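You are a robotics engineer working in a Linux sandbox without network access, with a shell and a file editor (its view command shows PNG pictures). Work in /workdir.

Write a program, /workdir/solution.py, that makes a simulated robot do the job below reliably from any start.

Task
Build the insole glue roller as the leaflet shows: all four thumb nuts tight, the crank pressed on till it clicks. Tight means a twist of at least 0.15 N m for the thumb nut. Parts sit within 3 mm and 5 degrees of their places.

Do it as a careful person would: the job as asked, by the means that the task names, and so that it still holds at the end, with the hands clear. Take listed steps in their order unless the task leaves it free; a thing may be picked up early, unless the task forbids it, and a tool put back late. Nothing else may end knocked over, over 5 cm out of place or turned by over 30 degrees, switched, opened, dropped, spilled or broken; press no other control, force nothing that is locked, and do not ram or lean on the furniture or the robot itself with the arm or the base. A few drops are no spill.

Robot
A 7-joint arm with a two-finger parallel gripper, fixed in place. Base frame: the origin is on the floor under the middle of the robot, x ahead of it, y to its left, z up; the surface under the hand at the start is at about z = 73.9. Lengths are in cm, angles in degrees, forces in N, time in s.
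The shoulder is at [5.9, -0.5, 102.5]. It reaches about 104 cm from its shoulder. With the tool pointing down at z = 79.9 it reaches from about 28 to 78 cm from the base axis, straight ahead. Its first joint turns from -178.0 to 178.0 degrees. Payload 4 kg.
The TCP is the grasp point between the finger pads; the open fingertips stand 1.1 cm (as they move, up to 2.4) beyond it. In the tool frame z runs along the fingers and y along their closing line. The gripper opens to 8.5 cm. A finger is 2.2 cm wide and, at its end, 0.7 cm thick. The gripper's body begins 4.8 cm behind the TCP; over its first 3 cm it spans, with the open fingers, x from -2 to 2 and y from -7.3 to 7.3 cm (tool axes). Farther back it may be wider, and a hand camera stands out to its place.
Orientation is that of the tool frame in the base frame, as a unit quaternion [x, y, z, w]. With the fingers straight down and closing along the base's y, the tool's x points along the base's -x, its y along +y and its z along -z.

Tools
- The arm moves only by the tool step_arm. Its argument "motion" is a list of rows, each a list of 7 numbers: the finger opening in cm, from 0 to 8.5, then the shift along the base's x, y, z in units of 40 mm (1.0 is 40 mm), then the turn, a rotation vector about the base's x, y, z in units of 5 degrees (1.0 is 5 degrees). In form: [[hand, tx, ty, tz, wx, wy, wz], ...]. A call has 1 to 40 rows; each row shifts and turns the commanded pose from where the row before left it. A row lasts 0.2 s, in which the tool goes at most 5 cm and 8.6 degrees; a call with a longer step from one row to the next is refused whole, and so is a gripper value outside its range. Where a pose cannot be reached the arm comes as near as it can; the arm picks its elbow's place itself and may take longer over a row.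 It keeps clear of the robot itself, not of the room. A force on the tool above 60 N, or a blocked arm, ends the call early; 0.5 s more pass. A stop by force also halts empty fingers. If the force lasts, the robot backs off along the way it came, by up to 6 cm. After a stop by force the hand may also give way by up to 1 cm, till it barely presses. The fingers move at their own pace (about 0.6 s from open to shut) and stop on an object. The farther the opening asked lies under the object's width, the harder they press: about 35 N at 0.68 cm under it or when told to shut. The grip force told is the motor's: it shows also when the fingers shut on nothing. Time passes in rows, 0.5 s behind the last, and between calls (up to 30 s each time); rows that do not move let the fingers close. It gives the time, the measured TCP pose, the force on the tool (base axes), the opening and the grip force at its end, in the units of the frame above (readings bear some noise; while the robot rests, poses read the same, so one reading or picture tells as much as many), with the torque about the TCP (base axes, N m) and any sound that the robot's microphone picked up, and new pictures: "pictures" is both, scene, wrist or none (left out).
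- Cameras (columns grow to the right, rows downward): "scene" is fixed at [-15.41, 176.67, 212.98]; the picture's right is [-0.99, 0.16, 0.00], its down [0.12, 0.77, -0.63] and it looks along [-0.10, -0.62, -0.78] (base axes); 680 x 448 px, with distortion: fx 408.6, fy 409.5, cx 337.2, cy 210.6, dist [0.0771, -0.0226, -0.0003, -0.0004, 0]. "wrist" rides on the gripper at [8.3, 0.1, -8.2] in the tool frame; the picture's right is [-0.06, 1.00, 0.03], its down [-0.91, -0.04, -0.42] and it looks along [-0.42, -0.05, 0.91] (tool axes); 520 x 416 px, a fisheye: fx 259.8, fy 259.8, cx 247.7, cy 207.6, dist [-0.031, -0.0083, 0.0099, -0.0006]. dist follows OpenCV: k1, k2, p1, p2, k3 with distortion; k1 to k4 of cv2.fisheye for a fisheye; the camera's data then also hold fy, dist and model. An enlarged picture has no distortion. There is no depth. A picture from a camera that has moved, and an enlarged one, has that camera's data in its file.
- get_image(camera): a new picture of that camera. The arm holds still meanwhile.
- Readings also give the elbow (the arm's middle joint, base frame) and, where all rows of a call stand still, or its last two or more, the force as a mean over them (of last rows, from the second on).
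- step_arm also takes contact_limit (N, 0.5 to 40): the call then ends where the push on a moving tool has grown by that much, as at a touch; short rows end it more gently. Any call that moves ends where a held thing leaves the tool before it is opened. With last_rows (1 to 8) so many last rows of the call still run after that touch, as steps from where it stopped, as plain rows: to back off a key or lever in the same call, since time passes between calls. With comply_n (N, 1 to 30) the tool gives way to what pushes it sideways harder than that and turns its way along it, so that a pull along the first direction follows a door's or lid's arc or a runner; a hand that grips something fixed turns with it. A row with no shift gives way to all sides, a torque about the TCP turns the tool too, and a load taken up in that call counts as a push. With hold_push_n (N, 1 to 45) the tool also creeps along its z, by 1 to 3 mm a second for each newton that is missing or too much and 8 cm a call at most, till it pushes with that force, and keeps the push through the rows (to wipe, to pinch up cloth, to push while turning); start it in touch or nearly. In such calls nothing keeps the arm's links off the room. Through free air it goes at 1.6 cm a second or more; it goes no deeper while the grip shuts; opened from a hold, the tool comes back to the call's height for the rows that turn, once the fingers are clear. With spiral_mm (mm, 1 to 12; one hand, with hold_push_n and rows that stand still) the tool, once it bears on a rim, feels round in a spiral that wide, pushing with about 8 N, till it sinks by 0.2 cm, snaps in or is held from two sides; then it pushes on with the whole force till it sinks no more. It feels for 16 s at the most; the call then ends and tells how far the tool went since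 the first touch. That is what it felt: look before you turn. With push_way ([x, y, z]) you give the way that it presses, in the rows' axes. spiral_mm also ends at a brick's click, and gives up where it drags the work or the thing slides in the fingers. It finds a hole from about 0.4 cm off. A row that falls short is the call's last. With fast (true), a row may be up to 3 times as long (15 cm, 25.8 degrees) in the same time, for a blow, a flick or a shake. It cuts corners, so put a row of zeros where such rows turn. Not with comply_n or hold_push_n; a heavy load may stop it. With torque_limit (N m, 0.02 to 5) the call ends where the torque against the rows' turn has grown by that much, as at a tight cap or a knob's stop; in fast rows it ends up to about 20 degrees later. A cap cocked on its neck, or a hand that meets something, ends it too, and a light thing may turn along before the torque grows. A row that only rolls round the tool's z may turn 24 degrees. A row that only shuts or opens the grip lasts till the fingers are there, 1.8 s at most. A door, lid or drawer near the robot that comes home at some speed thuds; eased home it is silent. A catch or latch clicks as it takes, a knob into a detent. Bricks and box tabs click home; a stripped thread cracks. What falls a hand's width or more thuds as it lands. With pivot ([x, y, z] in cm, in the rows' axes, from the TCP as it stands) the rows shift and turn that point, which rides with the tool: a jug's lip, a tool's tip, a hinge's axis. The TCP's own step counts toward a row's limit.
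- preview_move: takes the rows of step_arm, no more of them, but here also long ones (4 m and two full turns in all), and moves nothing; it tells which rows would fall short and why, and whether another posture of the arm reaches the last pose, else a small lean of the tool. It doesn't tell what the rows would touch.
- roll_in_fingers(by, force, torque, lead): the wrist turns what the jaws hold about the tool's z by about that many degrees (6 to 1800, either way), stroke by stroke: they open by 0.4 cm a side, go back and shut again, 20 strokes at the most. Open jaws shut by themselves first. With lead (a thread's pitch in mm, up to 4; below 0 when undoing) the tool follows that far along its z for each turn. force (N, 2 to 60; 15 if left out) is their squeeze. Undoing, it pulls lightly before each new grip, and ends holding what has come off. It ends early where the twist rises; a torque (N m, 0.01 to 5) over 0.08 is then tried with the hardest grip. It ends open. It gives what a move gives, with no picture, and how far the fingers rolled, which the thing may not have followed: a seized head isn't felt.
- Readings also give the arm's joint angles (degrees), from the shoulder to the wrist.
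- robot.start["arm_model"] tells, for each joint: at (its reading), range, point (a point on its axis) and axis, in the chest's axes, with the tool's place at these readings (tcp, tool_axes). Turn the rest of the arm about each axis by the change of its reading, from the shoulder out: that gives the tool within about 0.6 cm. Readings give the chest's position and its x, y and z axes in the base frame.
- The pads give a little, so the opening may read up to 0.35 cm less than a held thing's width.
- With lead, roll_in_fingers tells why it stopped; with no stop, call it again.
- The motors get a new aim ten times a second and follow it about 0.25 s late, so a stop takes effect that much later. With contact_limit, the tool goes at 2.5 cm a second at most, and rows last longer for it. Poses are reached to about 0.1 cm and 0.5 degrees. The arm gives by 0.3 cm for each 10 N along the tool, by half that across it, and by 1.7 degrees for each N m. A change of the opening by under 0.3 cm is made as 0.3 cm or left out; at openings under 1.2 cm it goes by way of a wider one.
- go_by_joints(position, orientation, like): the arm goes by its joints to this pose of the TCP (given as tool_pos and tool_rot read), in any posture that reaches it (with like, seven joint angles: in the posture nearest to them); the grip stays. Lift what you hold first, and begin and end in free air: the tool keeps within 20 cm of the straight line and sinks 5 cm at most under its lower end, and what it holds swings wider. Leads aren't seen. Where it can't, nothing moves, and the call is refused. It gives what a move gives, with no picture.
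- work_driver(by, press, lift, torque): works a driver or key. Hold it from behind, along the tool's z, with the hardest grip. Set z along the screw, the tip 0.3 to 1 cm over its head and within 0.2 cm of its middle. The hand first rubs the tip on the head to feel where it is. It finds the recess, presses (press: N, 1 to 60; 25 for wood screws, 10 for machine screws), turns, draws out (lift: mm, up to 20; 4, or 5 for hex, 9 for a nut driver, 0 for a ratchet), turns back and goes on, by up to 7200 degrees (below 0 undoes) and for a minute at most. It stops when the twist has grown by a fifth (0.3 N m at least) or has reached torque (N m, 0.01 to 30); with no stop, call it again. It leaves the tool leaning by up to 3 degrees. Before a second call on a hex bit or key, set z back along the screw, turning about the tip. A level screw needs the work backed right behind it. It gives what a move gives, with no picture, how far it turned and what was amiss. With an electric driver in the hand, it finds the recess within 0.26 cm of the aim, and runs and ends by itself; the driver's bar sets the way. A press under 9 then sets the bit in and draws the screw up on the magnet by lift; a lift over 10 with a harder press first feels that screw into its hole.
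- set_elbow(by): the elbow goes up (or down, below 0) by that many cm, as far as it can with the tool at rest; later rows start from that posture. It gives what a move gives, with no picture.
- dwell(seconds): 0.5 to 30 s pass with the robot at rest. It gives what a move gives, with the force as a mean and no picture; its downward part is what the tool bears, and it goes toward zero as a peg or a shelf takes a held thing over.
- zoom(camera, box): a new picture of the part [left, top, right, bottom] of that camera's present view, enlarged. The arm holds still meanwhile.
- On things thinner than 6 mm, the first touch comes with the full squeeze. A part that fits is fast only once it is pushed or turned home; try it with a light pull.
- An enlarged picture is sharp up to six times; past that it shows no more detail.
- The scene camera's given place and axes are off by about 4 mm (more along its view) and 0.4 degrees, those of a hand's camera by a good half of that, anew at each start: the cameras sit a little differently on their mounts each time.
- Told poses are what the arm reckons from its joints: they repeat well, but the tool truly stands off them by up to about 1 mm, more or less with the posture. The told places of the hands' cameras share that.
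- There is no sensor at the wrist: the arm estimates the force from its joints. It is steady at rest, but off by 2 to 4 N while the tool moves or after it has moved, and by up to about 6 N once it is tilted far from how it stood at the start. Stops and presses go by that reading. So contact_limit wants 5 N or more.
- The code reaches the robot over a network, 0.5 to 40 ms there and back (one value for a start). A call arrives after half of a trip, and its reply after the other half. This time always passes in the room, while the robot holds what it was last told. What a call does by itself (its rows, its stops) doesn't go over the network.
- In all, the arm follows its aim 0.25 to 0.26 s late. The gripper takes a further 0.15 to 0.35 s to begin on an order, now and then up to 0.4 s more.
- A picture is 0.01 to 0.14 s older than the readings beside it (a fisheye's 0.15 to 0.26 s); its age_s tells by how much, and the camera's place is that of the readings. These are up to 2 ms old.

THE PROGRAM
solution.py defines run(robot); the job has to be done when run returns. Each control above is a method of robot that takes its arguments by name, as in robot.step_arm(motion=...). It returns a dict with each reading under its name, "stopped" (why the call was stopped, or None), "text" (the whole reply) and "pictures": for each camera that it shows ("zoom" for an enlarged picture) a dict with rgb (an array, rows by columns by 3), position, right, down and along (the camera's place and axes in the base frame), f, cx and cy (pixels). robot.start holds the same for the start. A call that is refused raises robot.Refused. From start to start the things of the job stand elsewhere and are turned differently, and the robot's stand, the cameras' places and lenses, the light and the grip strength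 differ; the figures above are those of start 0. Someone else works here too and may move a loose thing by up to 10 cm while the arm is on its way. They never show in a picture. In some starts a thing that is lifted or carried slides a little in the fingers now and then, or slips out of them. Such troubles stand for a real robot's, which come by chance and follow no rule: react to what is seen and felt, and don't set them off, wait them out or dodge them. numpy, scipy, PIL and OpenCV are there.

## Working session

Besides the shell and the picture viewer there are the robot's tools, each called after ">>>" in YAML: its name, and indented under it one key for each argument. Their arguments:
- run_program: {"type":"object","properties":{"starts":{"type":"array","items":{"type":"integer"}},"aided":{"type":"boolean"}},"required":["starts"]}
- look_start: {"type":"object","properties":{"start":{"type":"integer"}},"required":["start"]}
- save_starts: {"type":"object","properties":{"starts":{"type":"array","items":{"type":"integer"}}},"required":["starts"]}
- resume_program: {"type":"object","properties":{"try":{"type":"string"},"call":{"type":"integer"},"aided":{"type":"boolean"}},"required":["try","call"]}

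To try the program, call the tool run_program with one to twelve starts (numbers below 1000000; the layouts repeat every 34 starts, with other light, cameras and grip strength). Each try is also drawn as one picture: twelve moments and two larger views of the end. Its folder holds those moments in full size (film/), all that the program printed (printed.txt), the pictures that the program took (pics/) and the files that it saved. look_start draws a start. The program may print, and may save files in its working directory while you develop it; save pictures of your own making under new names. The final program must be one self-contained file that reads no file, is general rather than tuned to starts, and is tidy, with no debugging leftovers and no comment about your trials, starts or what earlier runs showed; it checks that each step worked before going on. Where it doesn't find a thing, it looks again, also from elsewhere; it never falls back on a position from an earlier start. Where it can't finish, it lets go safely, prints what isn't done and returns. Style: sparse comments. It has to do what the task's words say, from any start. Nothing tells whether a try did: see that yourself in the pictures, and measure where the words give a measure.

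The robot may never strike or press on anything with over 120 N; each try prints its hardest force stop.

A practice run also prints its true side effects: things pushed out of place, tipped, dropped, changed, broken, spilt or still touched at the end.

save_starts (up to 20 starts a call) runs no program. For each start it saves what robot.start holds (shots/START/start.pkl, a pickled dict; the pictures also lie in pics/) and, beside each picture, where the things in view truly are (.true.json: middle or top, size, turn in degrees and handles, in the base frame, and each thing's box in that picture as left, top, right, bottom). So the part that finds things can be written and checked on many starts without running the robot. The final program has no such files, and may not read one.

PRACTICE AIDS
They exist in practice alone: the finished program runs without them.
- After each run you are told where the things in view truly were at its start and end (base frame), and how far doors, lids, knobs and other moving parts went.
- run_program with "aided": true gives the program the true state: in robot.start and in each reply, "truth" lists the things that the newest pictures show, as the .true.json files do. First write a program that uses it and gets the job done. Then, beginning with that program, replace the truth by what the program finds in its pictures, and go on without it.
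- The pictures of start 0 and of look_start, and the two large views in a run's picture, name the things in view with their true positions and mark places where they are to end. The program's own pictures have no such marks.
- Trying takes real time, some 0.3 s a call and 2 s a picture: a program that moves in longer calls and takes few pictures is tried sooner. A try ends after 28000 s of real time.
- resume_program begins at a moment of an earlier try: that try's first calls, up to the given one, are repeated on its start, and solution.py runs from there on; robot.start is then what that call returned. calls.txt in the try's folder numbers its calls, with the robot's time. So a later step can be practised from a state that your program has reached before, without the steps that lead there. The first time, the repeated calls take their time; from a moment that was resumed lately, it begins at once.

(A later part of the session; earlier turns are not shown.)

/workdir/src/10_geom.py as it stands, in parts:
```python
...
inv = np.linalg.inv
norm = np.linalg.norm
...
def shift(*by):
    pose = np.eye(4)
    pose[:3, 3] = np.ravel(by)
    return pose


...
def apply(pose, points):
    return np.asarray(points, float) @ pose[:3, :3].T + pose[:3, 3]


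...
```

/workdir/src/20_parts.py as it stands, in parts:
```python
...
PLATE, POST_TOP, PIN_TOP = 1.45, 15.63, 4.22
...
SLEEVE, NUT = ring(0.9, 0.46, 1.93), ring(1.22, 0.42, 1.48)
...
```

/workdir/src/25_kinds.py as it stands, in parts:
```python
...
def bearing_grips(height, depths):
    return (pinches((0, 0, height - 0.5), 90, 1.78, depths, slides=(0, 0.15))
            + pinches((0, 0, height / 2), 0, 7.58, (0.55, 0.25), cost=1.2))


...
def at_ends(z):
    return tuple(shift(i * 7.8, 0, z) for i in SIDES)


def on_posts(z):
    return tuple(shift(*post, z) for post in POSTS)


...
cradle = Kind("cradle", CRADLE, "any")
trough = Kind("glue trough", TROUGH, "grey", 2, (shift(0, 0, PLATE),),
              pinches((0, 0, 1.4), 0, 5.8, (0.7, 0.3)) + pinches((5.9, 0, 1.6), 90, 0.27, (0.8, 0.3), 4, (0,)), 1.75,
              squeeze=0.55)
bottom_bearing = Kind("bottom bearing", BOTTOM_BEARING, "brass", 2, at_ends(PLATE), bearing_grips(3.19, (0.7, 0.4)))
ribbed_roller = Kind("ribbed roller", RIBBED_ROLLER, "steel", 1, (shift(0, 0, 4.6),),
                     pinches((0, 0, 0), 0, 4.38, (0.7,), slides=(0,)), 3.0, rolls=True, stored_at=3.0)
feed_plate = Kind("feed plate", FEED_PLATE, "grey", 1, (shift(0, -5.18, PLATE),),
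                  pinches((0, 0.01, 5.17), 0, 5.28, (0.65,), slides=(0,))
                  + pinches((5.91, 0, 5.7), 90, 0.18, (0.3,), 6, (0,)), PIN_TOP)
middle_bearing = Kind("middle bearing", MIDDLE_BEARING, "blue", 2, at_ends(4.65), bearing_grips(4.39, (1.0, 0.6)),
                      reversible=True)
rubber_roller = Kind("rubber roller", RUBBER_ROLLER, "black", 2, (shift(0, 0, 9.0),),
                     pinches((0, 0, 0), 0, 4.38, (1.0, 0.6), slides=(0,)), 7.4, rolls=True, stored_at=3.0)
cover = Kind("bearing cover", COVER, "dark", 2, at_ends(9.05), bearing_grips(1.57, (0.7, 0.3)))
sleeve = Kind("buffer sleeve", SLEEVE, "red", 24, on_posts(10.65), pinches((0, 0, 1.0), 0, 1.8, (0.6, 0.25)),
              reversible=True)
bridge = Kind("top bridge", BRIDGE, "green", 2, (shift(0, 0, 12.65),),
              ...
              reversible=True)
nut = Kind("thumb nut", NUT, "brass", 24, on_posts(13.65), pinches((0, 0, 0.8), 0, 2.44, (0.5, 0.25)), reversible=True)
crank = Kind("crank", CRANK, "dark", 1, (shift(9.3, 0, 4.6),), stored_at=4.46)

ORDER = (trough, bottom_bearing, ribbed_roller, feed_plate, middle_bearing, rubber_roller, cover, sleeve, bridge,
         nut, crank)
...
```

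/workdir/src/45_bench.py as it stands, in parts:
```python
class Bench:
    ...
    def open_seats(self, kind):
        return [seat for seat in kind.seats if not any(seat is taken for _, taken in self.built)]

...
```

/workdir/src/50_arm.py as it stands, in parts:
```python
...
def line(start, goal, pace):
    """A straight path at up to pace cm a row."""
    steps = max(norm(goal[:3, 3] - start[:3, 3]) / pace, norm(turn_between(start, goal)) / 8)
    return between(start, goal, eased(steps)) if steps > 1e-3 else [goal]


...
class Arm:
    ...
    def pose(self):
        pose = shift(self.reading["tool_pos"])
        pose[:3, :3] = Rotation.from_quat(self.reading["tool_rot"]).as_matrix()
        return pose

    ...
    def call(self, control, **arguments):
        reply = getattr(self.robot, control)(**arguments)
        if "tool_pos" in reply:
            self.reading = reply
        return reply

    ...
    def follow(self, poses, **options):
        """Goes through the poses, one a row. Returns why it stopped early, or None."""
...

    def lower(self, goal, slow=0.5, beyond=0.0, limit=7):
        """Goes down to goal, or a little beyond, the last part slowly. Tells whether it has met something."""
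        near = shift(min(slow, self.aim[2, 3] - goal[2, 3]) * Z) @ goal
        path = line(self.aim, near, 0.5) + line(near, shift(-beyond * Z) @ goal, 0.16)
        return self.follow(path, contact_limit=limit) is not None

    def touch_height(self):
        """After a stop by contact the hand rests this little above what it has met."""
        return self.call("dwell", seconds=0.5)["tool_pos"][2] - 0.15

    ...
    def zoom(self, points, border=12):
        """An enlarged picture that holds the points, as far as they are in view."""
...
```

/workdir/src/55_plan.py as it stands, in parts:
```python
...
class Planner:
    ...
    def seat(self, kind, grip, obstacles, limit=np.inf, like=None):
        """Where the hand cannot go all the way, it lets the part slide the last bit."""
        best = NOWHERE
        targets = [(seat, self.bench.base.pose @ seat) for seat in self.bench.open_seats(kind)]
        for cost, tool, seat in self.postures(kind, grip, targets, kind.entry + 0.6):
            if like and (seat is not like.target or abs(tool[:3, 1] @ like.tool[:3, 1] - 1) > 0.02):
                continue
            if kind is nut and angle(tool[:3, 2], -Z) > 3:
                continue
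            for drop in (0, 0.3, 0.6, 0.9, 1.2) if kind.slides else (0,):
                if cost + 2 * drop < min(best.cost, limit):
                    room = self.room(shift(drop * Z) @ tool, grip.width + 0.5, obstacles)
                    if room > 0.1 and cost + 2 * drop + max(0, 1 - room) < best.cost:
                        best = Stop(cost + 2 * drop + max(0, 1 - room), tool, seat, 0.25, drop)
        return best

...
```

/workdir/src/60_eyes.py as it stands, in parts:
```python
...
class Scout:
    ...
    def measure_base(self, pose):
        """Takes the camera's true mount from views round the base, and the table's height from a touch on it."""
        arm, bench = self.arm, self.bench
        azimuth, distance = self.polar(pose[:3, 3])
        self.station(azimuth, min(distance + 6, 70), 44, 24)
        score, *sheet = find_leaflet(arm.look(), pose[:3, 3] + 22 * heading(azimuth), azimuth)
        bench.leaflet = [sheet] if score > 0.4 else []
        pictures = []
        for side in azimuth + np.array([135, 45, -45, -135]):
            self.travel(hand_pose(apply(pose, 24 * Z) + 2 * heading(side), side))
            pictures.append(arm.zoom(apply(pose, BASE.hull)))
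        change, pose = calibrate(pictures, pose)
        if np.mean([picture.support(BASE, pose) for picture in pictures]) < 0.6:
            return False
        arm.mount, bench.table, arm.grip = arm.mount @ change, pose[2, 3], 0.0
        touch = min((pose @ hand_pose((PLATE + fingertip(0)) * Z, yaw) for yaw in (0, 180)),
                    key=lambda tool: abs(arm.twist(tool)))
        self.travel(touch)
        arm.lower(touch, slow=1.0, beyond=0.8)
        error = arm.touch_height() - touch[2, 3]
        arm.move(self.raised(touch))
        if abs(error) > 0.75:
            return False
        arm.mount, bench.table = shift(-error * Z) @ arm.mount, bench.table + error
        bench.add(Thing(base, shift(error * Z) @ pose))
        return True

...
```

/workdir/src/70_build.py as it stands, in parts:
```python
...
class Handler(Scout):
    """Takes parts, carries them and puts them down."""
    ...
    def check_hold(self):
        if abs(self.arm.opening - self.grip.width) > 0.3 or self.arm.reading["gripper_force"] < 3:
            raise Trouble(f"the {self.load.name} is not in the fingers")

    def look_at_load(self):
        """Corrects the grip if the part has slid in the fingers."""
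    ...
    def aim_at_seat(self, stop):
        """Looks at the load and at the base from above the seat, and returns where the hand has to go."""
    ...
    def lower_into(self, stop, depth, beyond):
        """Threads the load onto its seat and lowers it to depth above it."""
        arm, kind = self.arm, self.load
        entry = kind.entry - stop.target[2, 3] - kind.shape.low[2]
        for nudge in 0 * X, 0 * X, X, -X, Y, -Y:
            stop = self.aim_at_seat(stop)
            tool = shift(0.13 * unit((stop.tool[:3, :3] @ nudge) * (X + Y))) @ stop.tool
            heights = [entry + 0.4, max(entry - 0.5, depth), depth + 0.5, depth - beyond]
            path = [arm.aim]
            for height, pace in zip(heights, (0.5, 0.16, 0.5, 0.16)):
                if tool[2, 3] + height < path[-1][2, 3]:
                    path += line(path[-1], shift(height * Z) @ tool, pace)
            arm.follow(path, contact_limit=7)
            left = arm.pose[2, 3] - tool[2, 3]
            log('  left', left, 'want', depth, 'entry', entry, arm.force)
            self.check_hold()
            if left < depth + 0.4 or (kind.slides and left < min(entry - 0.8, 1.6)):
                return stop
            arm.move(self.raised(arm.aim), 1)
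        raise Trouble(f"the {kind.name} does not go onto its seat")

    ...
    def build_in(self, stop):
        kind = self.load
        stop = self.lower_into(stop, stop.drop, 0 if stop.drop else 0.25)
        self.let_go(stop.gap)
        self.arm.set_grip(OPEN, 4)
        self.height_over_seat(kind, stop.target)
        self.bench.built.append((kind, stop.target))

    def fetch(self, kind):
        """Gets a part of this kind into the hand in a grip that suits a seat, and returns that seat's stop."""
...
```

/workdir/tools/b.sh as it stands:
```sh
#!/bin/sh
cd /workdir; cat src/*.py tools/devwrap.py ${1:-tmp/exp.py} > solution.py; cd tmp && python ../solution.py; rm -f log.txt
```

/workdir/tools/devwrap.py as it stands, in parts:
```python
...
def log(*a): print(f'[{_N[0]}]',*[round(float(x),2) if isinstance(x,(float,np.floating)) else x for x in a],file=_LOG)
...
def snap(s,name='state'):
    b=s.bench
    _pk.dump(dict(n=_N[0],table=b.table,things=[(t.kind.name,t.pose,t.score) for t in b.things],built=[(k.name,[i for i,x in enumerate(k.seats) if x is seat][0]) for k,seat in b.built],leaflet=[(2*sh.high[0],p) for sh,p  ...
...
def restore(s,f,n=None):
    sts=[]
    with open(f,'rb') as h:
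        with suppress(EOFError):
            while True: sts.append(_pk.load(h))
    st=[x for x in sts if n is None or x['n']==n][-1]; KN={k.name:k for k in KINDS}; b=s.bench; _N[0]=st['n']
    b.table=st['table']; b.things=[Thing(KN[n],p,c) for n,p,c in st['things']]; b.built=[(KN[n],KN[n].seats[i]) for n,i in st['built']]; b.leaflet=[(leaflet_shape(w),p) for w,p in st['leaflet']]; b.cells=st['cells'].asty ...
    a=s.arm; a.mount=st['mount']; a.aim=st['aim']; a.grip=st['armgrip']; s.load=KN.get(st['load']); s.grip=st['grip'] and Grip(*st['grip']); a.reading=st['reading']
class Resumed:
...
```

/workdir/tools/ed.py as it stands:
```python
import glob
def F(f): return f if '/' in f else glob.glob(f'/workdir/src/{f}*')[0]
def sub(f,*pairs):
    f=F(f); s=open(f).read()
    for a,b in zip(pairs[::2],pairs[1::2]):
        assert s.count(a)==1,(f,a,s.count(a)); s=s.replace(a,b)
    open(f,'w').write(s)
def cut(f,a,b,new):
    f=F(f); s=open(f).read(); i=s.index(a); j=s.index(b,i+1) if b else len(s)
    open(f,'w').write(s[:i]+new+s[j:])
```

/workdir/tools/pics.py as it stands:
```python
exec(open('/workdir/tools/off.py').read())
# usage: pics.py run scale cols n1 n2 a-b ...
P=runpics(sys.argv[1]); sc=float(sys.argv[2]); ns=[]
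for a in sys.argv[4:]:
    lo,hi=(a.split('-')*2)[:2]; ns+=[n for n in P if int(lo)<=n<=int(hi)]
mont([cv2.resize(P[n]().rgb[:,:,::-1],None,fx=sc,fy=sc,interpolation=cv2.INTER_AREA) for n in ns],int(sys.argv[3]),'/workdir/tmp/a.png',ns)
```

>>> run_program:
  starts: [0,9]
  aided: true

```text
start 0: the program crashed; ended at 478 s after 219 calls; force stops 0; side effects: gr buffer2 is still touched; picture: runs/012_start0/film.png
truly, at the start (base frame, cm): glue roller base middle [56.6, -3.3, 81.7], turned -176.0 degrees; glue trough middle [40.8, 12.4, 75.0], turned -51.0 degrees; bottom bearing middle [34.2, 0.0, 75.5], turned 177.0 degrees; bottom bearing middle [46.5, -46.6, 75.5], turned 95.0 degrees; ribbed roller middle [56.7, 27.4, 76.9], turned 176.0 degrees; feed plate middle [42.0, -2.6, 76.9], turned -90.0 degrees; middle bearing middle [77.7, -25.2, 76.1], turned -19.0 degrees; middle bearing middle [45.4, -19.9, 76.1], turned 43.0 degrees; rubber roller middle [64.5, 28.0, 76.9], turned -4.0 degrees; bearing cover middle [57.0, -39.4, 74.7], turned -131.0 degrees; bearing cover middle [52.3, -19.0, 74.7], turned -16.0 degrees; buffer sleeve middle [65.1, -27.8, 74.9], turned 56.0 degrees; buffer sleeve middle [72.8, -14.9, 74.9], turned 66.0 degrees; buffer sleeve middle [40.8, -26.3, 74.9], turned -174.0 degrees; buffer sleeve middle [71.5, -40.9, 74.9], turned 152.0 degrees; top bridge middle [42.5, 31.1, 74.4], turned -139.0 degrees
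truly, at the end (base frame, cm): glue roller base middle [56.6, -3.3, 81.7], turned -176.0 degrees; glue trough middle [56.7, -4.7, 76.6], turned 4.0 degrees; bottom bearing middle [48.8, -5.3, 77.1], turned 4.0 degrees; ribbed roller middle [55.5, -4.9, 78.6], turned 94.0 degrees; feed plate middle [56.3, 0.3, 78.5], turned -176.0 degrees; middle bearing middle [64.5, -4.3, 80.9], turned 4.0 degrees; middle bearing middle [48.8, -5.3, 80.9], turned 4.0 degrees; rubber roller middle [56.5, -4.8, 83.1], turned -86.0 degrees; bearing cover middle [48.8, -5.3, 83.9], turned -176.0 degrees; bearing cover middle [64.4, -4.3, 83.9], turned 4.0 degrees; buffer sleeve middle [40.8, -26.2, 74.9], turned -174.0 degrees; top bridge middle [42.5, 31.1, 74.4], turned -139.0 degrees; thumb nut middle [62.2, -16.4, 74.6], turned 90.0 degrees; thumb nut middle [48.0, -27.3, 74.6], turned -95.0 degrees; thumb nut middle [55.9, -30.3, 74.6], turned 17.0 degrees; hand crank middle [48.5, -38.2, 78.4], turned -94.0 degrees
Traceback (most recent call last):
  File "solution.py", line 1475, in run
    stop=s.fetch(k); s.build_in(stop); snap(s); log('SNAP',s.arm.reading['time_s'])
  File "solution.py", line 1427, in fetch
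    if self.take(kind, plan):
       ~~~~~~~~~^^^^^^^^^^^^
  File "solution.py", line 1310, in take
    self.check_hold()
    ~~~~~~~~~~~~~~~^^
  File "solution.py", line 1315, in check_hold
    raise Trouble(f"the {self.load.name} is not in the fingers")
<run_path>.Trouble: the buffer sleeve is not in the fingers

start 9: the program crashed; ended at 229 s after 104 calls; force stops 0; side effects: gr low1 is still touched; picture: runs/012_start9/film.png
truly, at the start (base frame, cm): glue roller base middle [43.9, 38.9, 82.0], turned -65.0 degrees; glue trough middle [46.3, 66.2, 75.3], turned 120.0 degrees; bottom bearing middle [41.5, 12.5, 75.8], turned 46.0 degrees; bottom bearing middle [62.1, 31.0, 75.8], turned -21.0 degrees; ribbed roller middle [31.0, 59.2, 77.2], turned -147.0 degrees; feed plate middle [33.9, 30.5, 77.2], turned 127.0 degrees; middle bearing middle [82.6, 8.1, 76.4], turned -158.0 degrees; middle bearing middle [77.4, 5.6, 76.4], turned -171.0 degrees; rubber roller middle [37.0, 64.4, 77.2], turned 33.0 degrees; bearing cover middle [34.0, 18.9, 75.0], turned 50.0 degrees; bearing cover middle [50.8, 1.2, 75.0], turned -5.0 degrees; buffer sleeve middle [53.1, 45.3, 75.2], turned 92.0 degrees; buffer sleeve middle [57.2, 43.1, 75.2], turned -126.0 degrees; buffer sleeve middle [47.0, 17.6, 75.2], turned 138.0 degrees; buffer sleeve middle [40.1, 18.7, 75.2], turned -81.0 degrees; top bridge middle [15.8, 56.7, 74.7], turned -29.0 degrees
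truly, at the end (base frame, cm): glue roller base middle [43.9, 38.9, 82.0], turned -65.0 degrees; glue trough middle [45.3, 39.5, 76.9], turned 115.0 degrees; bottom bearing middle [41.9, 46.6, 77.4], turned 115.0 degrees; bottom bearing middle [48.5, 32.3, 93.3], turned -65.0 degrees; ribbed roller middle [31.0, 59.2, 77.2], turned -147.0 degrees; feed plate middle [33.9, 30.5, 77.2], turned 127.0 degrees; middle bearing middle [82.6, 8.1, 76.4], turned -158.0 degrees; middle bearing middle [77.4, 5.6, 76.4], turned -171.0 degrees; rubber roller middle [37.0, 64.4, 77.2], turned 33.0 degrees; bearing cover middle [34.0, 18.9, 75.0], turned 50.0 degrees; bearing cover middle [50.8, 1.2, 75.0], turned -5.0 degrees; buffer sleeve middle [53.1, 45.3, 75.2], turned 92.0 degrees; buffer sleeve middle [57.2, 43.1, 75.2], turned -126.0 degrees; buffer sleeve middle [47.0, 17.6, 75.2], turned 138.0 degrees; buffer sleeve middle [40.1, 18.7, 75.2], turned -81.0 degrees; top bridge middle [15.8, 56.7, 74.7], turned -29.0 degrees
Traceback (most recent call last):
  File "solution.py", line 1475, in run
    stop=s.fetch(k); s.build_in(stop); snap(s); log('SNAP',s.arm.reading['time_s'])
                     ~~~~~~~~~~^^^^^^
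  File "solution.py", line 1409, in build_in
    stop = self.lower_into(stop, stop.drop, 0 if stop.drop else 0.25)
  File "solution.py", line 1381, in lower_into
    stop = self.aim_at_seat(stop)
  File "solution.py", line 1372, in aim_at_seat
    raise Trouble(f"the {self.load.name} has slid too far in the fingers")
<run_path>.Trouble: the bottom bearing has slid too far in the fingers
```

```bash
cd /workdir; for s in 0 9; do grep -v 'identify' runs/012_start$s/log.txt | tr -s ' ' ; tail -n3 runs/012_start$s/trace.txt | cut -c1-200; done
```

```text
[19] base [56.67 -4.77 73.93] [-0.04 0.28 0.02 0.07 0.15 0.07]
[35] glue trough direct cost 0.0 0.17 0.42 w 5.8 tilt 0.0 drop 0
[44] base [ 0. -0.04 -0.12]
[45] inhand [-0.05 -0.02 0.05] [ 0.02 -0.57 -0.1 ] [0.87 0.83] 5.8
[48] left 0.14 want 0 entry 0.3 [-0.7 0.5 1.8]
[53] seen [ 0.05 -0. 0.11 0.21] [0.98 0.93]
[53] SNAP 115.5
[53] bottom bearing direct cost 0.3 0.13 1.66 w 1.78 tilt 0.0 drop 0.3
[62] base [-0.01 0.02 0.27]
[63] inhand [ 0.01 -0.01 -0.02] [ 0.06 -0.1 -0.1 ] [1.02 0.98] 1.8
[66] left 0.04 want 0.3 entry 14.18 [-1.2 0. -1.9]
[71] seen [ 0.03 -0.01 0.04 0.01] [1.02 0.97]
[71] SNAP 156.8
[71] bottom bearing direct cost 1.0 1.44 1.04 w 1.78 tilt 0.0 drop 0
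[80] base [-0.04 0.05 -0.1 ]
[81] inhand [ 0.01 -0.02 -0.12] [ 0.55 0. -0.16] [1.01 0.97] 1.8
[84] left -0.05 want 0 entry 14.18 [-1.8 0.8 -1.2]
[89] seen [ 0.01 -0.01 0.05 0.06] [1.03 0.98]
[89] SNAP 197.3
[89] ribbed roller direct cost 0.0 0.23 0.67 w 4.38 tilt 0.0 drop 0
[98] base [ 0.04 -0.08 -0.08]
[99] inhand [-0.03 -0.05 0.08] [0. 0.5 0.05] [0.77 0.73] 4.41
[102] left 0.17 want 0 entry 0.59 [-0.7 -0.8 0.4]
[107] seen [0.03 0.04 0.06 0.11] [0.86 0.81]
[107] SNAP 238.4
[107] feed plate direct cost 1.0 3.54 2.95 w 5.28 tilt 30.0 drop 0.6
[116] base [ 0.01 -0.02 0.07]
[117] inhand [-0.03 -0.02 0.07] [-0.27 0.27 0.31] [0.84 0.8 ] 5.28
[120] left 0.73 want 0.6 entry 2.77 [ 0.4 -1. 0.2]
[125] seen [0.03 0.03 0.06 0.03] [0.95 0.9 ]
[125] SNAP 278.9
[125] middle bearing direct cost 0.0 0.05 0.89 w 1.78 tilt 0.0 drop 0
[134] base [-0.03 0.04 0.06]
[135] inhand [-0.11 0.01 0.2 ] [-0.46 -0.24 -0.08] [1. 0.96] 1.8
[138] left 0.27 want 0 entry 10.98 [0.1 0.4 1.6]
[143] seen [-0.01 -0.01 0.16 0.14] [1.03 0.98]
[143] SNAP 316.5
[143] middle bearing direct cost 2.2 2.87 1.94 w 7.58 tilt 30.0 drop 0
[152] base [-0.07 0.07 -0.14]
[153] inhand [-0.06 -0.03 0.12] [ 0.12 0.37 -0.05] [0.99 0.95] 7.6
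[156] left 0.22 want 0 entry 10.98 [-0.5 0.2 1.3]
[161] seen [-0. -0.01 0.27 -0.17] [1. 0.95]
[161] SNAP 355.2
[161] rubber roller direct cost 0.0 0.15 0.02 w 4.38 tilt 0.0 drop 0
[170] base [ 0.1 -0.05 0.07]
[171] inhand [-0.15 0.01 0.13] [ 0. -0.76 -0.12] [0.85 0.8 ] 4.35
[173] left 0.26 want 0 entry 0.59 [-0.7 -1.7 -1.7]
[178] seen [-0. -0.03 0.23 0.24] [0.79 0.74]
[178] SNAP 391.8
[178] bearing cover direct cost 1.2 0.01 2.07 w 7.58 tilt 0.0 drop 0.6
[187] base [-0.03 0.02 -0.05]
[188] inhand [-0.08 -0.01 0.15] [-0.02 2.39 0.02] [0.98 0.95] 7.6
[190] left 0.74 want 0.6 entry 6.58 [0.2 0.6 4.2]
[195] seen [ 0.02 -0. 0.24 0.01] [1.03 0.98]
[195] SNAP 426.2
[195] bearing cover direct cost 0.7 0.01 2.85 w 1.78 tilt 0.0 drop 0.9
[204] base [ 0.02 -0. 0.36]
[205] inhand [-0.05 -0.02 0.08] [-0.16 0.33 -0.04] [1.01 0.98] 1.8
[207] left 0.95 want 0.9 entry 6.58 [-1.1 -0.3 0.9]
[212] seen [ 0.04 -0.01 0.26 -0.2 ] [1.03 0.98]
[212] SNAP 462.9
[212] buffer sleeve direct cost 0.0 0.0 0.55 w 1.8 tilt 0.0 drop 0
217 step_arm 5 {} 470.6 [40.96, -26.34, 84.27] [-0.4, 1.1, -0.7] [-0.07, 0.06, 0.06] 2.96 0.0 [-31.3, 32.0, 8.6, 105.1, -6.9, 43.5, -1.5] mean force: [-0.49, 1.11, -0.66]
218 step_arm 23 {'contact_limit': 7} 475.8 [40.98, -26.35, 76.68] [0.0, 1.3, 0.6] [0.01, 0.0, 0.02] 2.96 0.0 [-32.6, 40.6, 6.9, 108.1, -8.8, 31.9, 0.2] 
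219 step_arm 6 {} 477.9 [40.96, -26.33, 76.71] [1.1, 1.0, 1.6] [0.06, 0.14, -0.09] 1.48 15.9 [-32.6, 40.5, 6.9, 108.1, -8.8, 31.9, 0.2] mean force: [0.85, 1.02, 1.65]
[20] base [45.29 39.51 74.18] [ 0.12 0.03 -0.02 0.2 0.24 -0.04]
[38] glue trough RELAY cost 4.5 0.56 0.52 w 0.27 tilt 15.0 drop 0
[47] inhand [ 0.1 -0.03 -0.02] [-0.41 0.58 -0.01] [0.84 0.8 ] 0.29
[52] glue trough direct cost 0.0 0.2 0.61 w 5.8 tilt 0.0 drop 0
[61] base [-0.03 -0.04 0.53]
[62] inhand [-0.09 -0.03 -0.03] [-0.13 0.34 0.18] [0.82 0.78] 5.8
[65] left 0.14 want 0 entry 0.3 [ 0.5 -0.7 5.9]
[70] seen [ 0.02 -0. 0.02 -0.37] [0.95 0.9 ]
[70] SNAP 159.8
[70] bottom bearing direct cost 0.3 0.1 1.46 w 1.78 tilt 0.0 drop 0.3
[79] base [ 0.05 -0.03 -0.27]
[80] inhand [-0.09 0.01 0.1 ] [0.11 0.2 0.07] [1.02 0.98] 1.8
[83] left 0.29 want 0.3 entry 14.18 [ 2.5 2.2 -1.6]
[88] seen [-0.01 -0.01 -0.02 0.07] [1.04 0.99]
[88] SNAP 199.3
[88] bottom bearing direct cost 0.3 0.13 1.45 w 1.78 tilt 0.0 drop 0.3
[97] base [ 0.01 0.01 -0.64]
[98] inhand [0.05 0.01 0.03] [-0.25 0.33 0.11] [1.03 0.99] 1.8
[100] left 9.77 want 0.3 entry 14.18 [-0.3 -0.8 -5.1]
[103] base [ 0.02 0.02 -0.11]
[104] inhand [ 0.09 -0.02 0.06] [0.12 0.48 0.11] [1.02 0.98] 1.8
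100 step_arm 40 {'contact_limit': 7} 224.5 [48.32, 32.28, 89.79] [-0.3, -0.8, -5.1] [0.28, -0.03, 0.11] 1.8 37.8 [53.9, 39.4, 29.1, 82.0, -20.2, 63.8, 3.1] stopped in row 24: the force on the tool cha
101 step_arm 9 {} 226.9 [48.3, 32.18, 96.15] [-1.1, 0.7, -3.8] [-0.14, -0.07, 0.02] 1.8 37.9 [53.9, 35.6, 29.8, 76.1, -17.6, 72.8, 0.9] 
102 step_arm 7 {} 228.8 [48.29, 32.19, 96.11] [-1.1, 0.6, -3.8] [-0.14, -0.06, 0.01] 1.8 38.0 [53.9, 35.6, 29.8, 76.2, -17.6, 72.8, 0.9] mean force: [-1.12, 0.63, -3.78]
```

```bash
cd /workdir && grep -E '^(8[1-3]|9[5-9]|100) ' runs/012_start9/trace.txt | cut -c1-190; python tools/pics.py 012_start0 0.5 6 71 107 116 117 125 152 153 161 178 187 188 212
```

```text
81 step_arm 3 {} 180.8 [41.81, 46.37, 96.09] [0.8, -0.8, -3.8] [0.18, 0.32, 0.13] 1.8 27.4 [65.5, 42.9, 28.9, 62.1, -19.8, 79.3, -14.3] 
82 step_arm 40 {'contact_limit': 7} 189.3 [41.87, 46.55, 81.33] [1.9, 1.1, -2.1] [0.26, 0.14, 0.11] 1.8 27.8 [65.3, 51.7, 26.0, 73.8, -23.8, 59.5, -10.8] 
83 step_arm 8 {'contact_limit': 7} 191.4 [41.84, 46.54, 80.31] [2.5, 2.2, -1.6] [0.3, 0.28, 0.14] 1.8 27.4 [65.2, 52.5, 25.6, 74.2, -24.0, 58.4, -10.6] 
95 step_arm 6 {} 213.3 [62.06, 30.74, 78.55] [-0.7, -2.1, 0.7] [0.26, 0.13, 0.23] 1.8 37.2 [35.4, 59.7, 16.7, 58.6, -16.3, 64.0, 49.3] mean force: [-0.15, -1.17, 0.19]
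96 step_arm 19 {} 217.7 [48.4, 32.25, 95.95] [-0.5, -1.0, -3.0] [0.13, 0.05, 0.13] 1.8 37.5 [53.7, 35.7, 29.4, 76.1, -17.5, 72.6, 1.9] mean force: [-0.15, -0.97, -3.11]
99 step_arm 3 {} 219.1 [48.25, 32.22, 95.99] [0.1, -2.1, -3.8] [0.33, 0.15, 0.12] 1.8 37.9 [53.9, 35.6, 29.7, 76.3, -17.5, 72.6, 0.9] 
100 step_arm 40 {'contact_limit': 7} 224.5 [48.32, 32.28, 89.79] [-0.3, -0.8, -5.1] [0.28, -0.03, 0.11] 1.8 37.8 [53.9, 39.4, 29.1, 82.0, -20.2, 63.8, 3.1] stopped in row 24: the force on th
```

View /workdir/tmp/a.png

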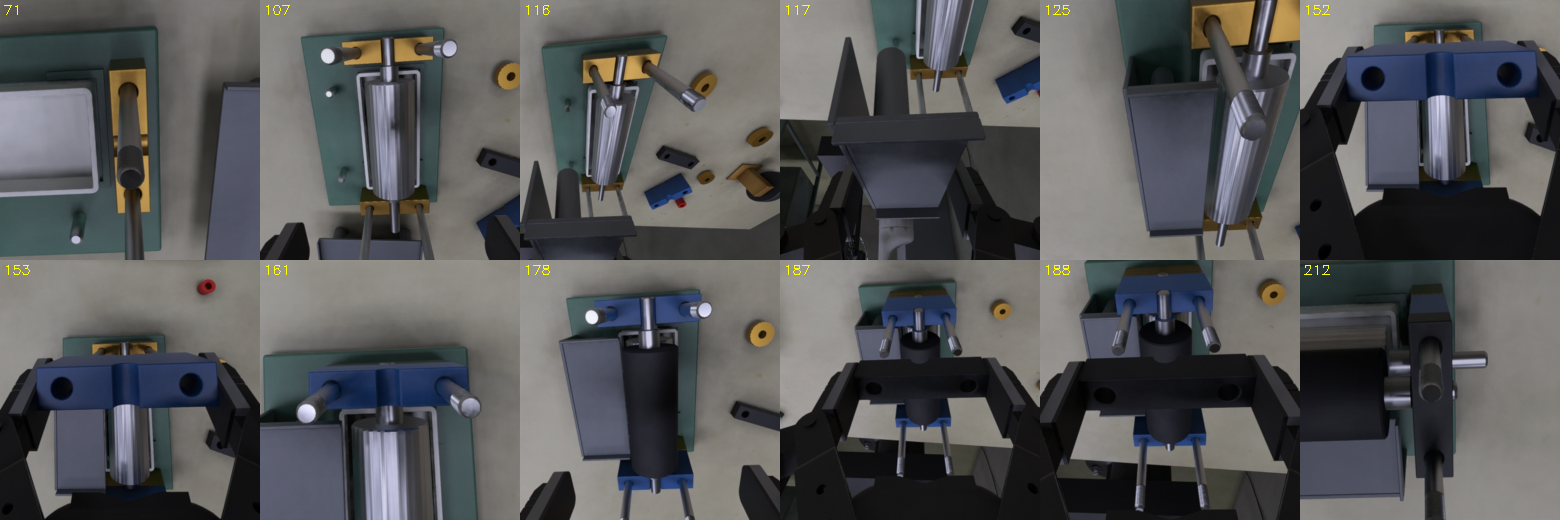

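```bash
cd /workdir
PYTHONPATH=tools python - <<'E'
from ed import *
cut('50','    def lower(self','    def touch_height','''    def feel(self, path, limit=8):
        """Follows a straight path till it meets something. The force reading drifts, so an early stop is tried again."""
        def left(pose):
            return norm(path[-1][:3, 3] - pose[:3, 3])

        stopped_at = np.inf
        while self.follow(path, contact_limit=limit):
            if left(self.pose) < 0.55 or left(self.pose) > stopped_at - 0.3:
                return True
            stopped_at = left(self.pose)
            onward = [pose for pose in path if left(pose) < stopped_at - 0.5]
            path = line(self.aim, onward[0], 0.16) + onward[1:]
        return False

    def lower(self, goal, slow=0.5, beyond=0.0, limit=8):
        """Goes down to goal, or a little beyond, the last part slowly. Tells whether it has met something."""
        near = shift(min(slow, self.aim[2, 3] - goal[2, 3]) * Z) @ goal
        return self.feel(line(self.aim, near, 0.5) + line(near, shift(-beyond * Z) @ goal, 0.16), limit)

''')
sub('50','[2] - 0.15','[2] - 0.1')
sub('60','arm.lower(touch, slow=1.0, beyond=0.8)','arm.lower(touch, slow=1.0, beyond=0.9, limit=6)')
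sub('70','arm.follow(path, contact_limit=7)','arm.feel(path)','abs(self.arm.opening - self.grip.width) > 0.3','abs(self.arm.opening - self.grip.width) > 0.35')
sub('25','(shift(0, 0, PLATE),)','(shift(0, 0, 1.52),)','at_ends(PLATE)','at_ends(1.52)','(shift(0, 0, 4.6),)','(shift(0, 0, 4.68),)','-5.18, PLATE','-5.16, 1.52','at_ends(4.65)','at_ends(4.8)','(0, 0, 9.0)','(0, 0, 9.18)','at_ends(9.05)','at_ends(9.25)','on_posts(10.65)','on_posts(10.9)','12.65','12.9','on_posts(13.65)','on_posts(13.9)','shift(9.3, 0, 4.6)','shift(9.3, 0, 4.68)','slides=(0, 0.15)','slides=(0, 0.1)','''(0.6, 0.25)),
              reversible=True)''','''(0.6, 0.25)),
              reversible=True, squeeze=0.4)''')
sub('55','if room > 0.1 and cost','if room > (-0.08 if like and drop >= like.drop else 0.08) and cost')
E
cat > tmp/exp.py <<'E'
def run(robot):
    s=Handler(Resumed(robot,'012_start0')); restore(s,'/workdir/runs/012_start0/state.pkl',212)
    for k in ORDER[:-2]:
        while s.bench.open_seats(k):
            stop=s.fetch(k); s.build_in(stop); snap(s); log('SNAP',s.arm.reading['time_s'])
    stop=s.fetch(nut); stop=s.aim_at_seat(stop); snap(s); log('SNAP',stop.tool[:3,3]); a=s.arm
    a.lower(shift(0,0,1.5)@stop.tool,1,1,6); log(a.pose[:3,3]); s.look_at_load(); snap(s); log('SNAP')
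    for i in range(3):
        r=a.call('roll_in_fingers',by=1080,force=15,torque=.2,lead=1.25); log(a.pose[:3,3],r['time_s'],r['opening'],[k for k in r],r['text'][-500:]); a.zoom(apply(stop.tool@inv(s.grip.pose),NUT.hull),30)
E
tools/b.sh
```

```text
(no output)
```

>>> resume_program:
  try: "012_start0"
  call: 212
  aided: true

```text
start 0: the program crashed; ended at 723 s after 134 calls; force stops 0; side effects: gr nut0 is still touched; picture: runs/013_start0/film.png
truly, at the start (base frame, cm): glue roller base middle [56.6, -3.3, 81.7], turned -176.0 degrees; glue trough middle [40.8, 12.4, 75.0], turned -51.0 degrees; bottom bearing middle [34.2, 0.0, 75.5], turned 177.0 degrees; bottom bearing middle [46.5, -46.6, 75.5], turned 95.0 degrees; ribbed roller middle [56.7, 27.4, 76.9], turned 176.0 degrees; feed plate middle [42.0, -2.6, 76.9], turned -90.0 degrees; middle bearing middle [77.7, -25.2, 76.1], turned -19.0 degrees; middle bearing middle [45.4, -19.9, 76.1], turned 43.0 degrees; rubber roller middle [64.5, 28.0, 76.9], turned -4.0 degrees; bearing cover middle [57.0, -39.4, 74.7], turned -131.0 degrees; bearing cover middle [52.3, -19.0, 74.7], turned -16.0 degrees; buffer sleeve middle [65.1, -27.8, 74.9], turned 56.0 degrees; buffer sleeve middle [72.8, -14.9, 74.9], turned 66.0 degrees; buffer sleeve middle [40.8, -26.3, 74.9], turned -174.0 degrees; buffer sleeve middle [71.5, -40.9, 74.9], turned 152.0 degrees; top bridge middle [42.5, 31.1, 74.4], turned -139.0 degrees
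truly, at the end (base frame, cm): glue roller base middle [56.6, -3.3, 81.7], turned -176.0 degrees; glue trough middle [56.7, -4.7, 76.6], turned 4.0 degrees; bottom bearing middle [64.4, -4.3, 77.1], turned -176.0 degrees; bottom bearing middle [48.8, -5.3, 77.1], turned 4.0 degrees; ribbed roller middle [55.5, -4.9, 78.6], turned 94.0 degrees; feed plate middle [56.3, 0.3, 78.5], turned -176.0 degrees; middle bearing middle [64.5, -4.3, 80.9], turned 4.0 degrees; middle bearing middle [48.8, -5.3, 80.9], turned 4.0 degrees; rubber roller middle [56.5, -4.8, 83.1], turned -86.0 degrees; bearing cover middle [48.8, -5.3, 83.9], turned -176.0 degrees; bearing cover middle [64.4, -4.3, 83.9], turned 4.0 degrees; buffer sleeve middle [49.1, -8.0, 85.7], turned 74.0 degrees; buffer sleeve middle [64.3, -1.5, 85.7], turned 116.0 degrees; buffer sleeve middle [48.7, -2.5, 85.7], turned -126.0 degrees; buffer sleeve middle [64.6, -6.9, 85.7], turned -144.0 degrees; top bridge middle [56.7, -4.8, 87.2], turned -176.0 degrees
Traceback (most recent call last):
  File "solution.py", line 1487, in run
    stop=s.fetch(nut); stop=s.aim_at_seat(stop); snap(s); log('SNAP',stop.tool[:3,3]); a=s.arm
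                            ~~~~~~~~~~~~~^^^^^^
  File "solution.py", line 1385, in aim_at_seat
    raise Trouble(f"the {self.load.name} has slid too far in the fingers")
<run_path>.Trouble: the thumb nut has slid too far in the fingers
```

```bash
cd /workdir; grep -v 'identify' runs/013_start0/log.txt | tr -s ' '; tail -n 2 runs/013_start0/calls.txt; N=$(tail -n1 runs/013_start0/log.txt | sed 's/\[\([0-9]*\)\].*/\1/'); python tools/pics.py 013_start0 0.6 5 $((N-10))-$N
```

```text
[212] buffer sleeve direct cost 0.0 0.0 0.5 w 1.8 tilt 0.0 drop 0
[221] base [-0.01 -0.06 -0.32]
[222] inhand [-0.29 -0.04 0.21] [-0.08 -0.22 -0. ] [0.94 0.92] 1.59
[226] left 3.64 want 0 entry 4.73 [-0.4 0.5 0.5]
[229] base [-0.02 0. 0.01]
[230] inhand [-0.09 0.01 0.05] [ 0.09 -7.75 0. ] [0.97 0.93] 1.71
[232] left -0.29 want 0 entry 4.73 [-1.9 -0.2 1.7]
[237] seen [-0. -0.01 -0.1 -0. ] [1.05 1. ]
[237] SNAP 510.6
[237] buffer sleeve direct cost 0.0 0.02 0.51 w 1.8 tilt 0.0 drop 0
[246] base [ 0.01 0.04 -0.02]
[247] inhand [-0.12 -0.02 0.12] [-0.1 -0.25 -0. ] [0.97 0.93] 1.65
[250] left 2.78 want 0 entry 4.73 [-0.1 2. 1.3]
[253] base [ 0.04 -0.02 0.02]
[254] inhand [-0.07 -0.02 0.02] [ 0.03 -0.82 -0. ] [0.97 0.93] 1.8
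[256] left -0.2 want 0 entry 4.73 [-1. -0.3 0.9]
[261] seen [-0.01 -0.01 -0.26 -0. ] [1.04 0.99]
[261] SNAP 556.7
[261] buffer sleeve direct cost 0.0 0.08 0.51 w 1.8 tilt 0.0 drop 0
[270] base [-0.05 0.02 -0. ]
[271] inhand [-0.23 -0.05 0.35] [-0.16 2.57 0. ] [0.95 0.91] 1.57
[275] left 3.78 want 0 entry 4.73 [ 1.3 -1.3 2.6]
[278] base [ 0.03 0. -0.05]
[279] inhand [ 0.24 -0.01 -0.31] [ -0.2 -24.25 0.04] [0.81 0.99] 1.65
[282] left -0.13 want 0 entry 4.73 [-1. 1.6 3.1]
[287] seen [ 0. -0.03 -0.01 -0. ] [1.04 0.99]
[287] SNAP 607.6
[287] buffer sleeve direct cost 0.5 0.5 1.23 w 1.8 tilt 15.0 drop 0
[296] base [-0. -0.02 -0.02]
[297] inhand [-0.09 -0.04 0.15] [-0.11 -0.14 -0. ] [1. 0.97] 1.65
[300] left 2.78 want 0 entry 4.73 [-0.9 -0.1 -0.6]
[303] base [-0. 0.03 0.19]
[304] inhand [ 0.03 -0.04 0. ] [-0.04 -0.45 -0. ] [1.02 0.98] 1.8
[307] left -0.19 want 0 entry 4.73 [-0.3 0.5 2.1]
[312] seen [ 0. -0.01 -0.14 -0. ] [1.04 0.99]
[312] SNAP 658.4
[312] top bridge direct cost 0.0 0.0 0.02 w 2.4 tilt 0.0 drop 0
[321] base [ 0.22 -0.04 -0.2 ]
[322] inhand [-0.04 -0.01 0.11] [-0.09 -0.1 0.03] [0.89 0.85] 2.41
[325] left 2.76 want 0 entry 2.73 [1.7 0.2 0.7]
[328] base [-0.28 -0. 0.06]
[329] inhand [-0.04 -0.05 0.12] [-0.11 0.17 -0.11] [0.9 0.86] 2.41
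[331] left -0.03 want 0 entry 2.73 [-1.4 0.9 3.3]
[336] seen [ 0.03 0.03 -0.14 0.04] [0.89 0.84]
[336] SNAP 704.1
[336] thumb nut direct cost 0.0 0.0 0.65 w 2.44 tilt 0.0 drop 0
[345] base [ 0.07 0.02 -0.02]
[346] inhand [-0.36 0.02 0.46] [-0.03 -5.08 0.01] [0.93 0.92] 2.32
345 722.6 s zoom
346 722.8 s zoom
```

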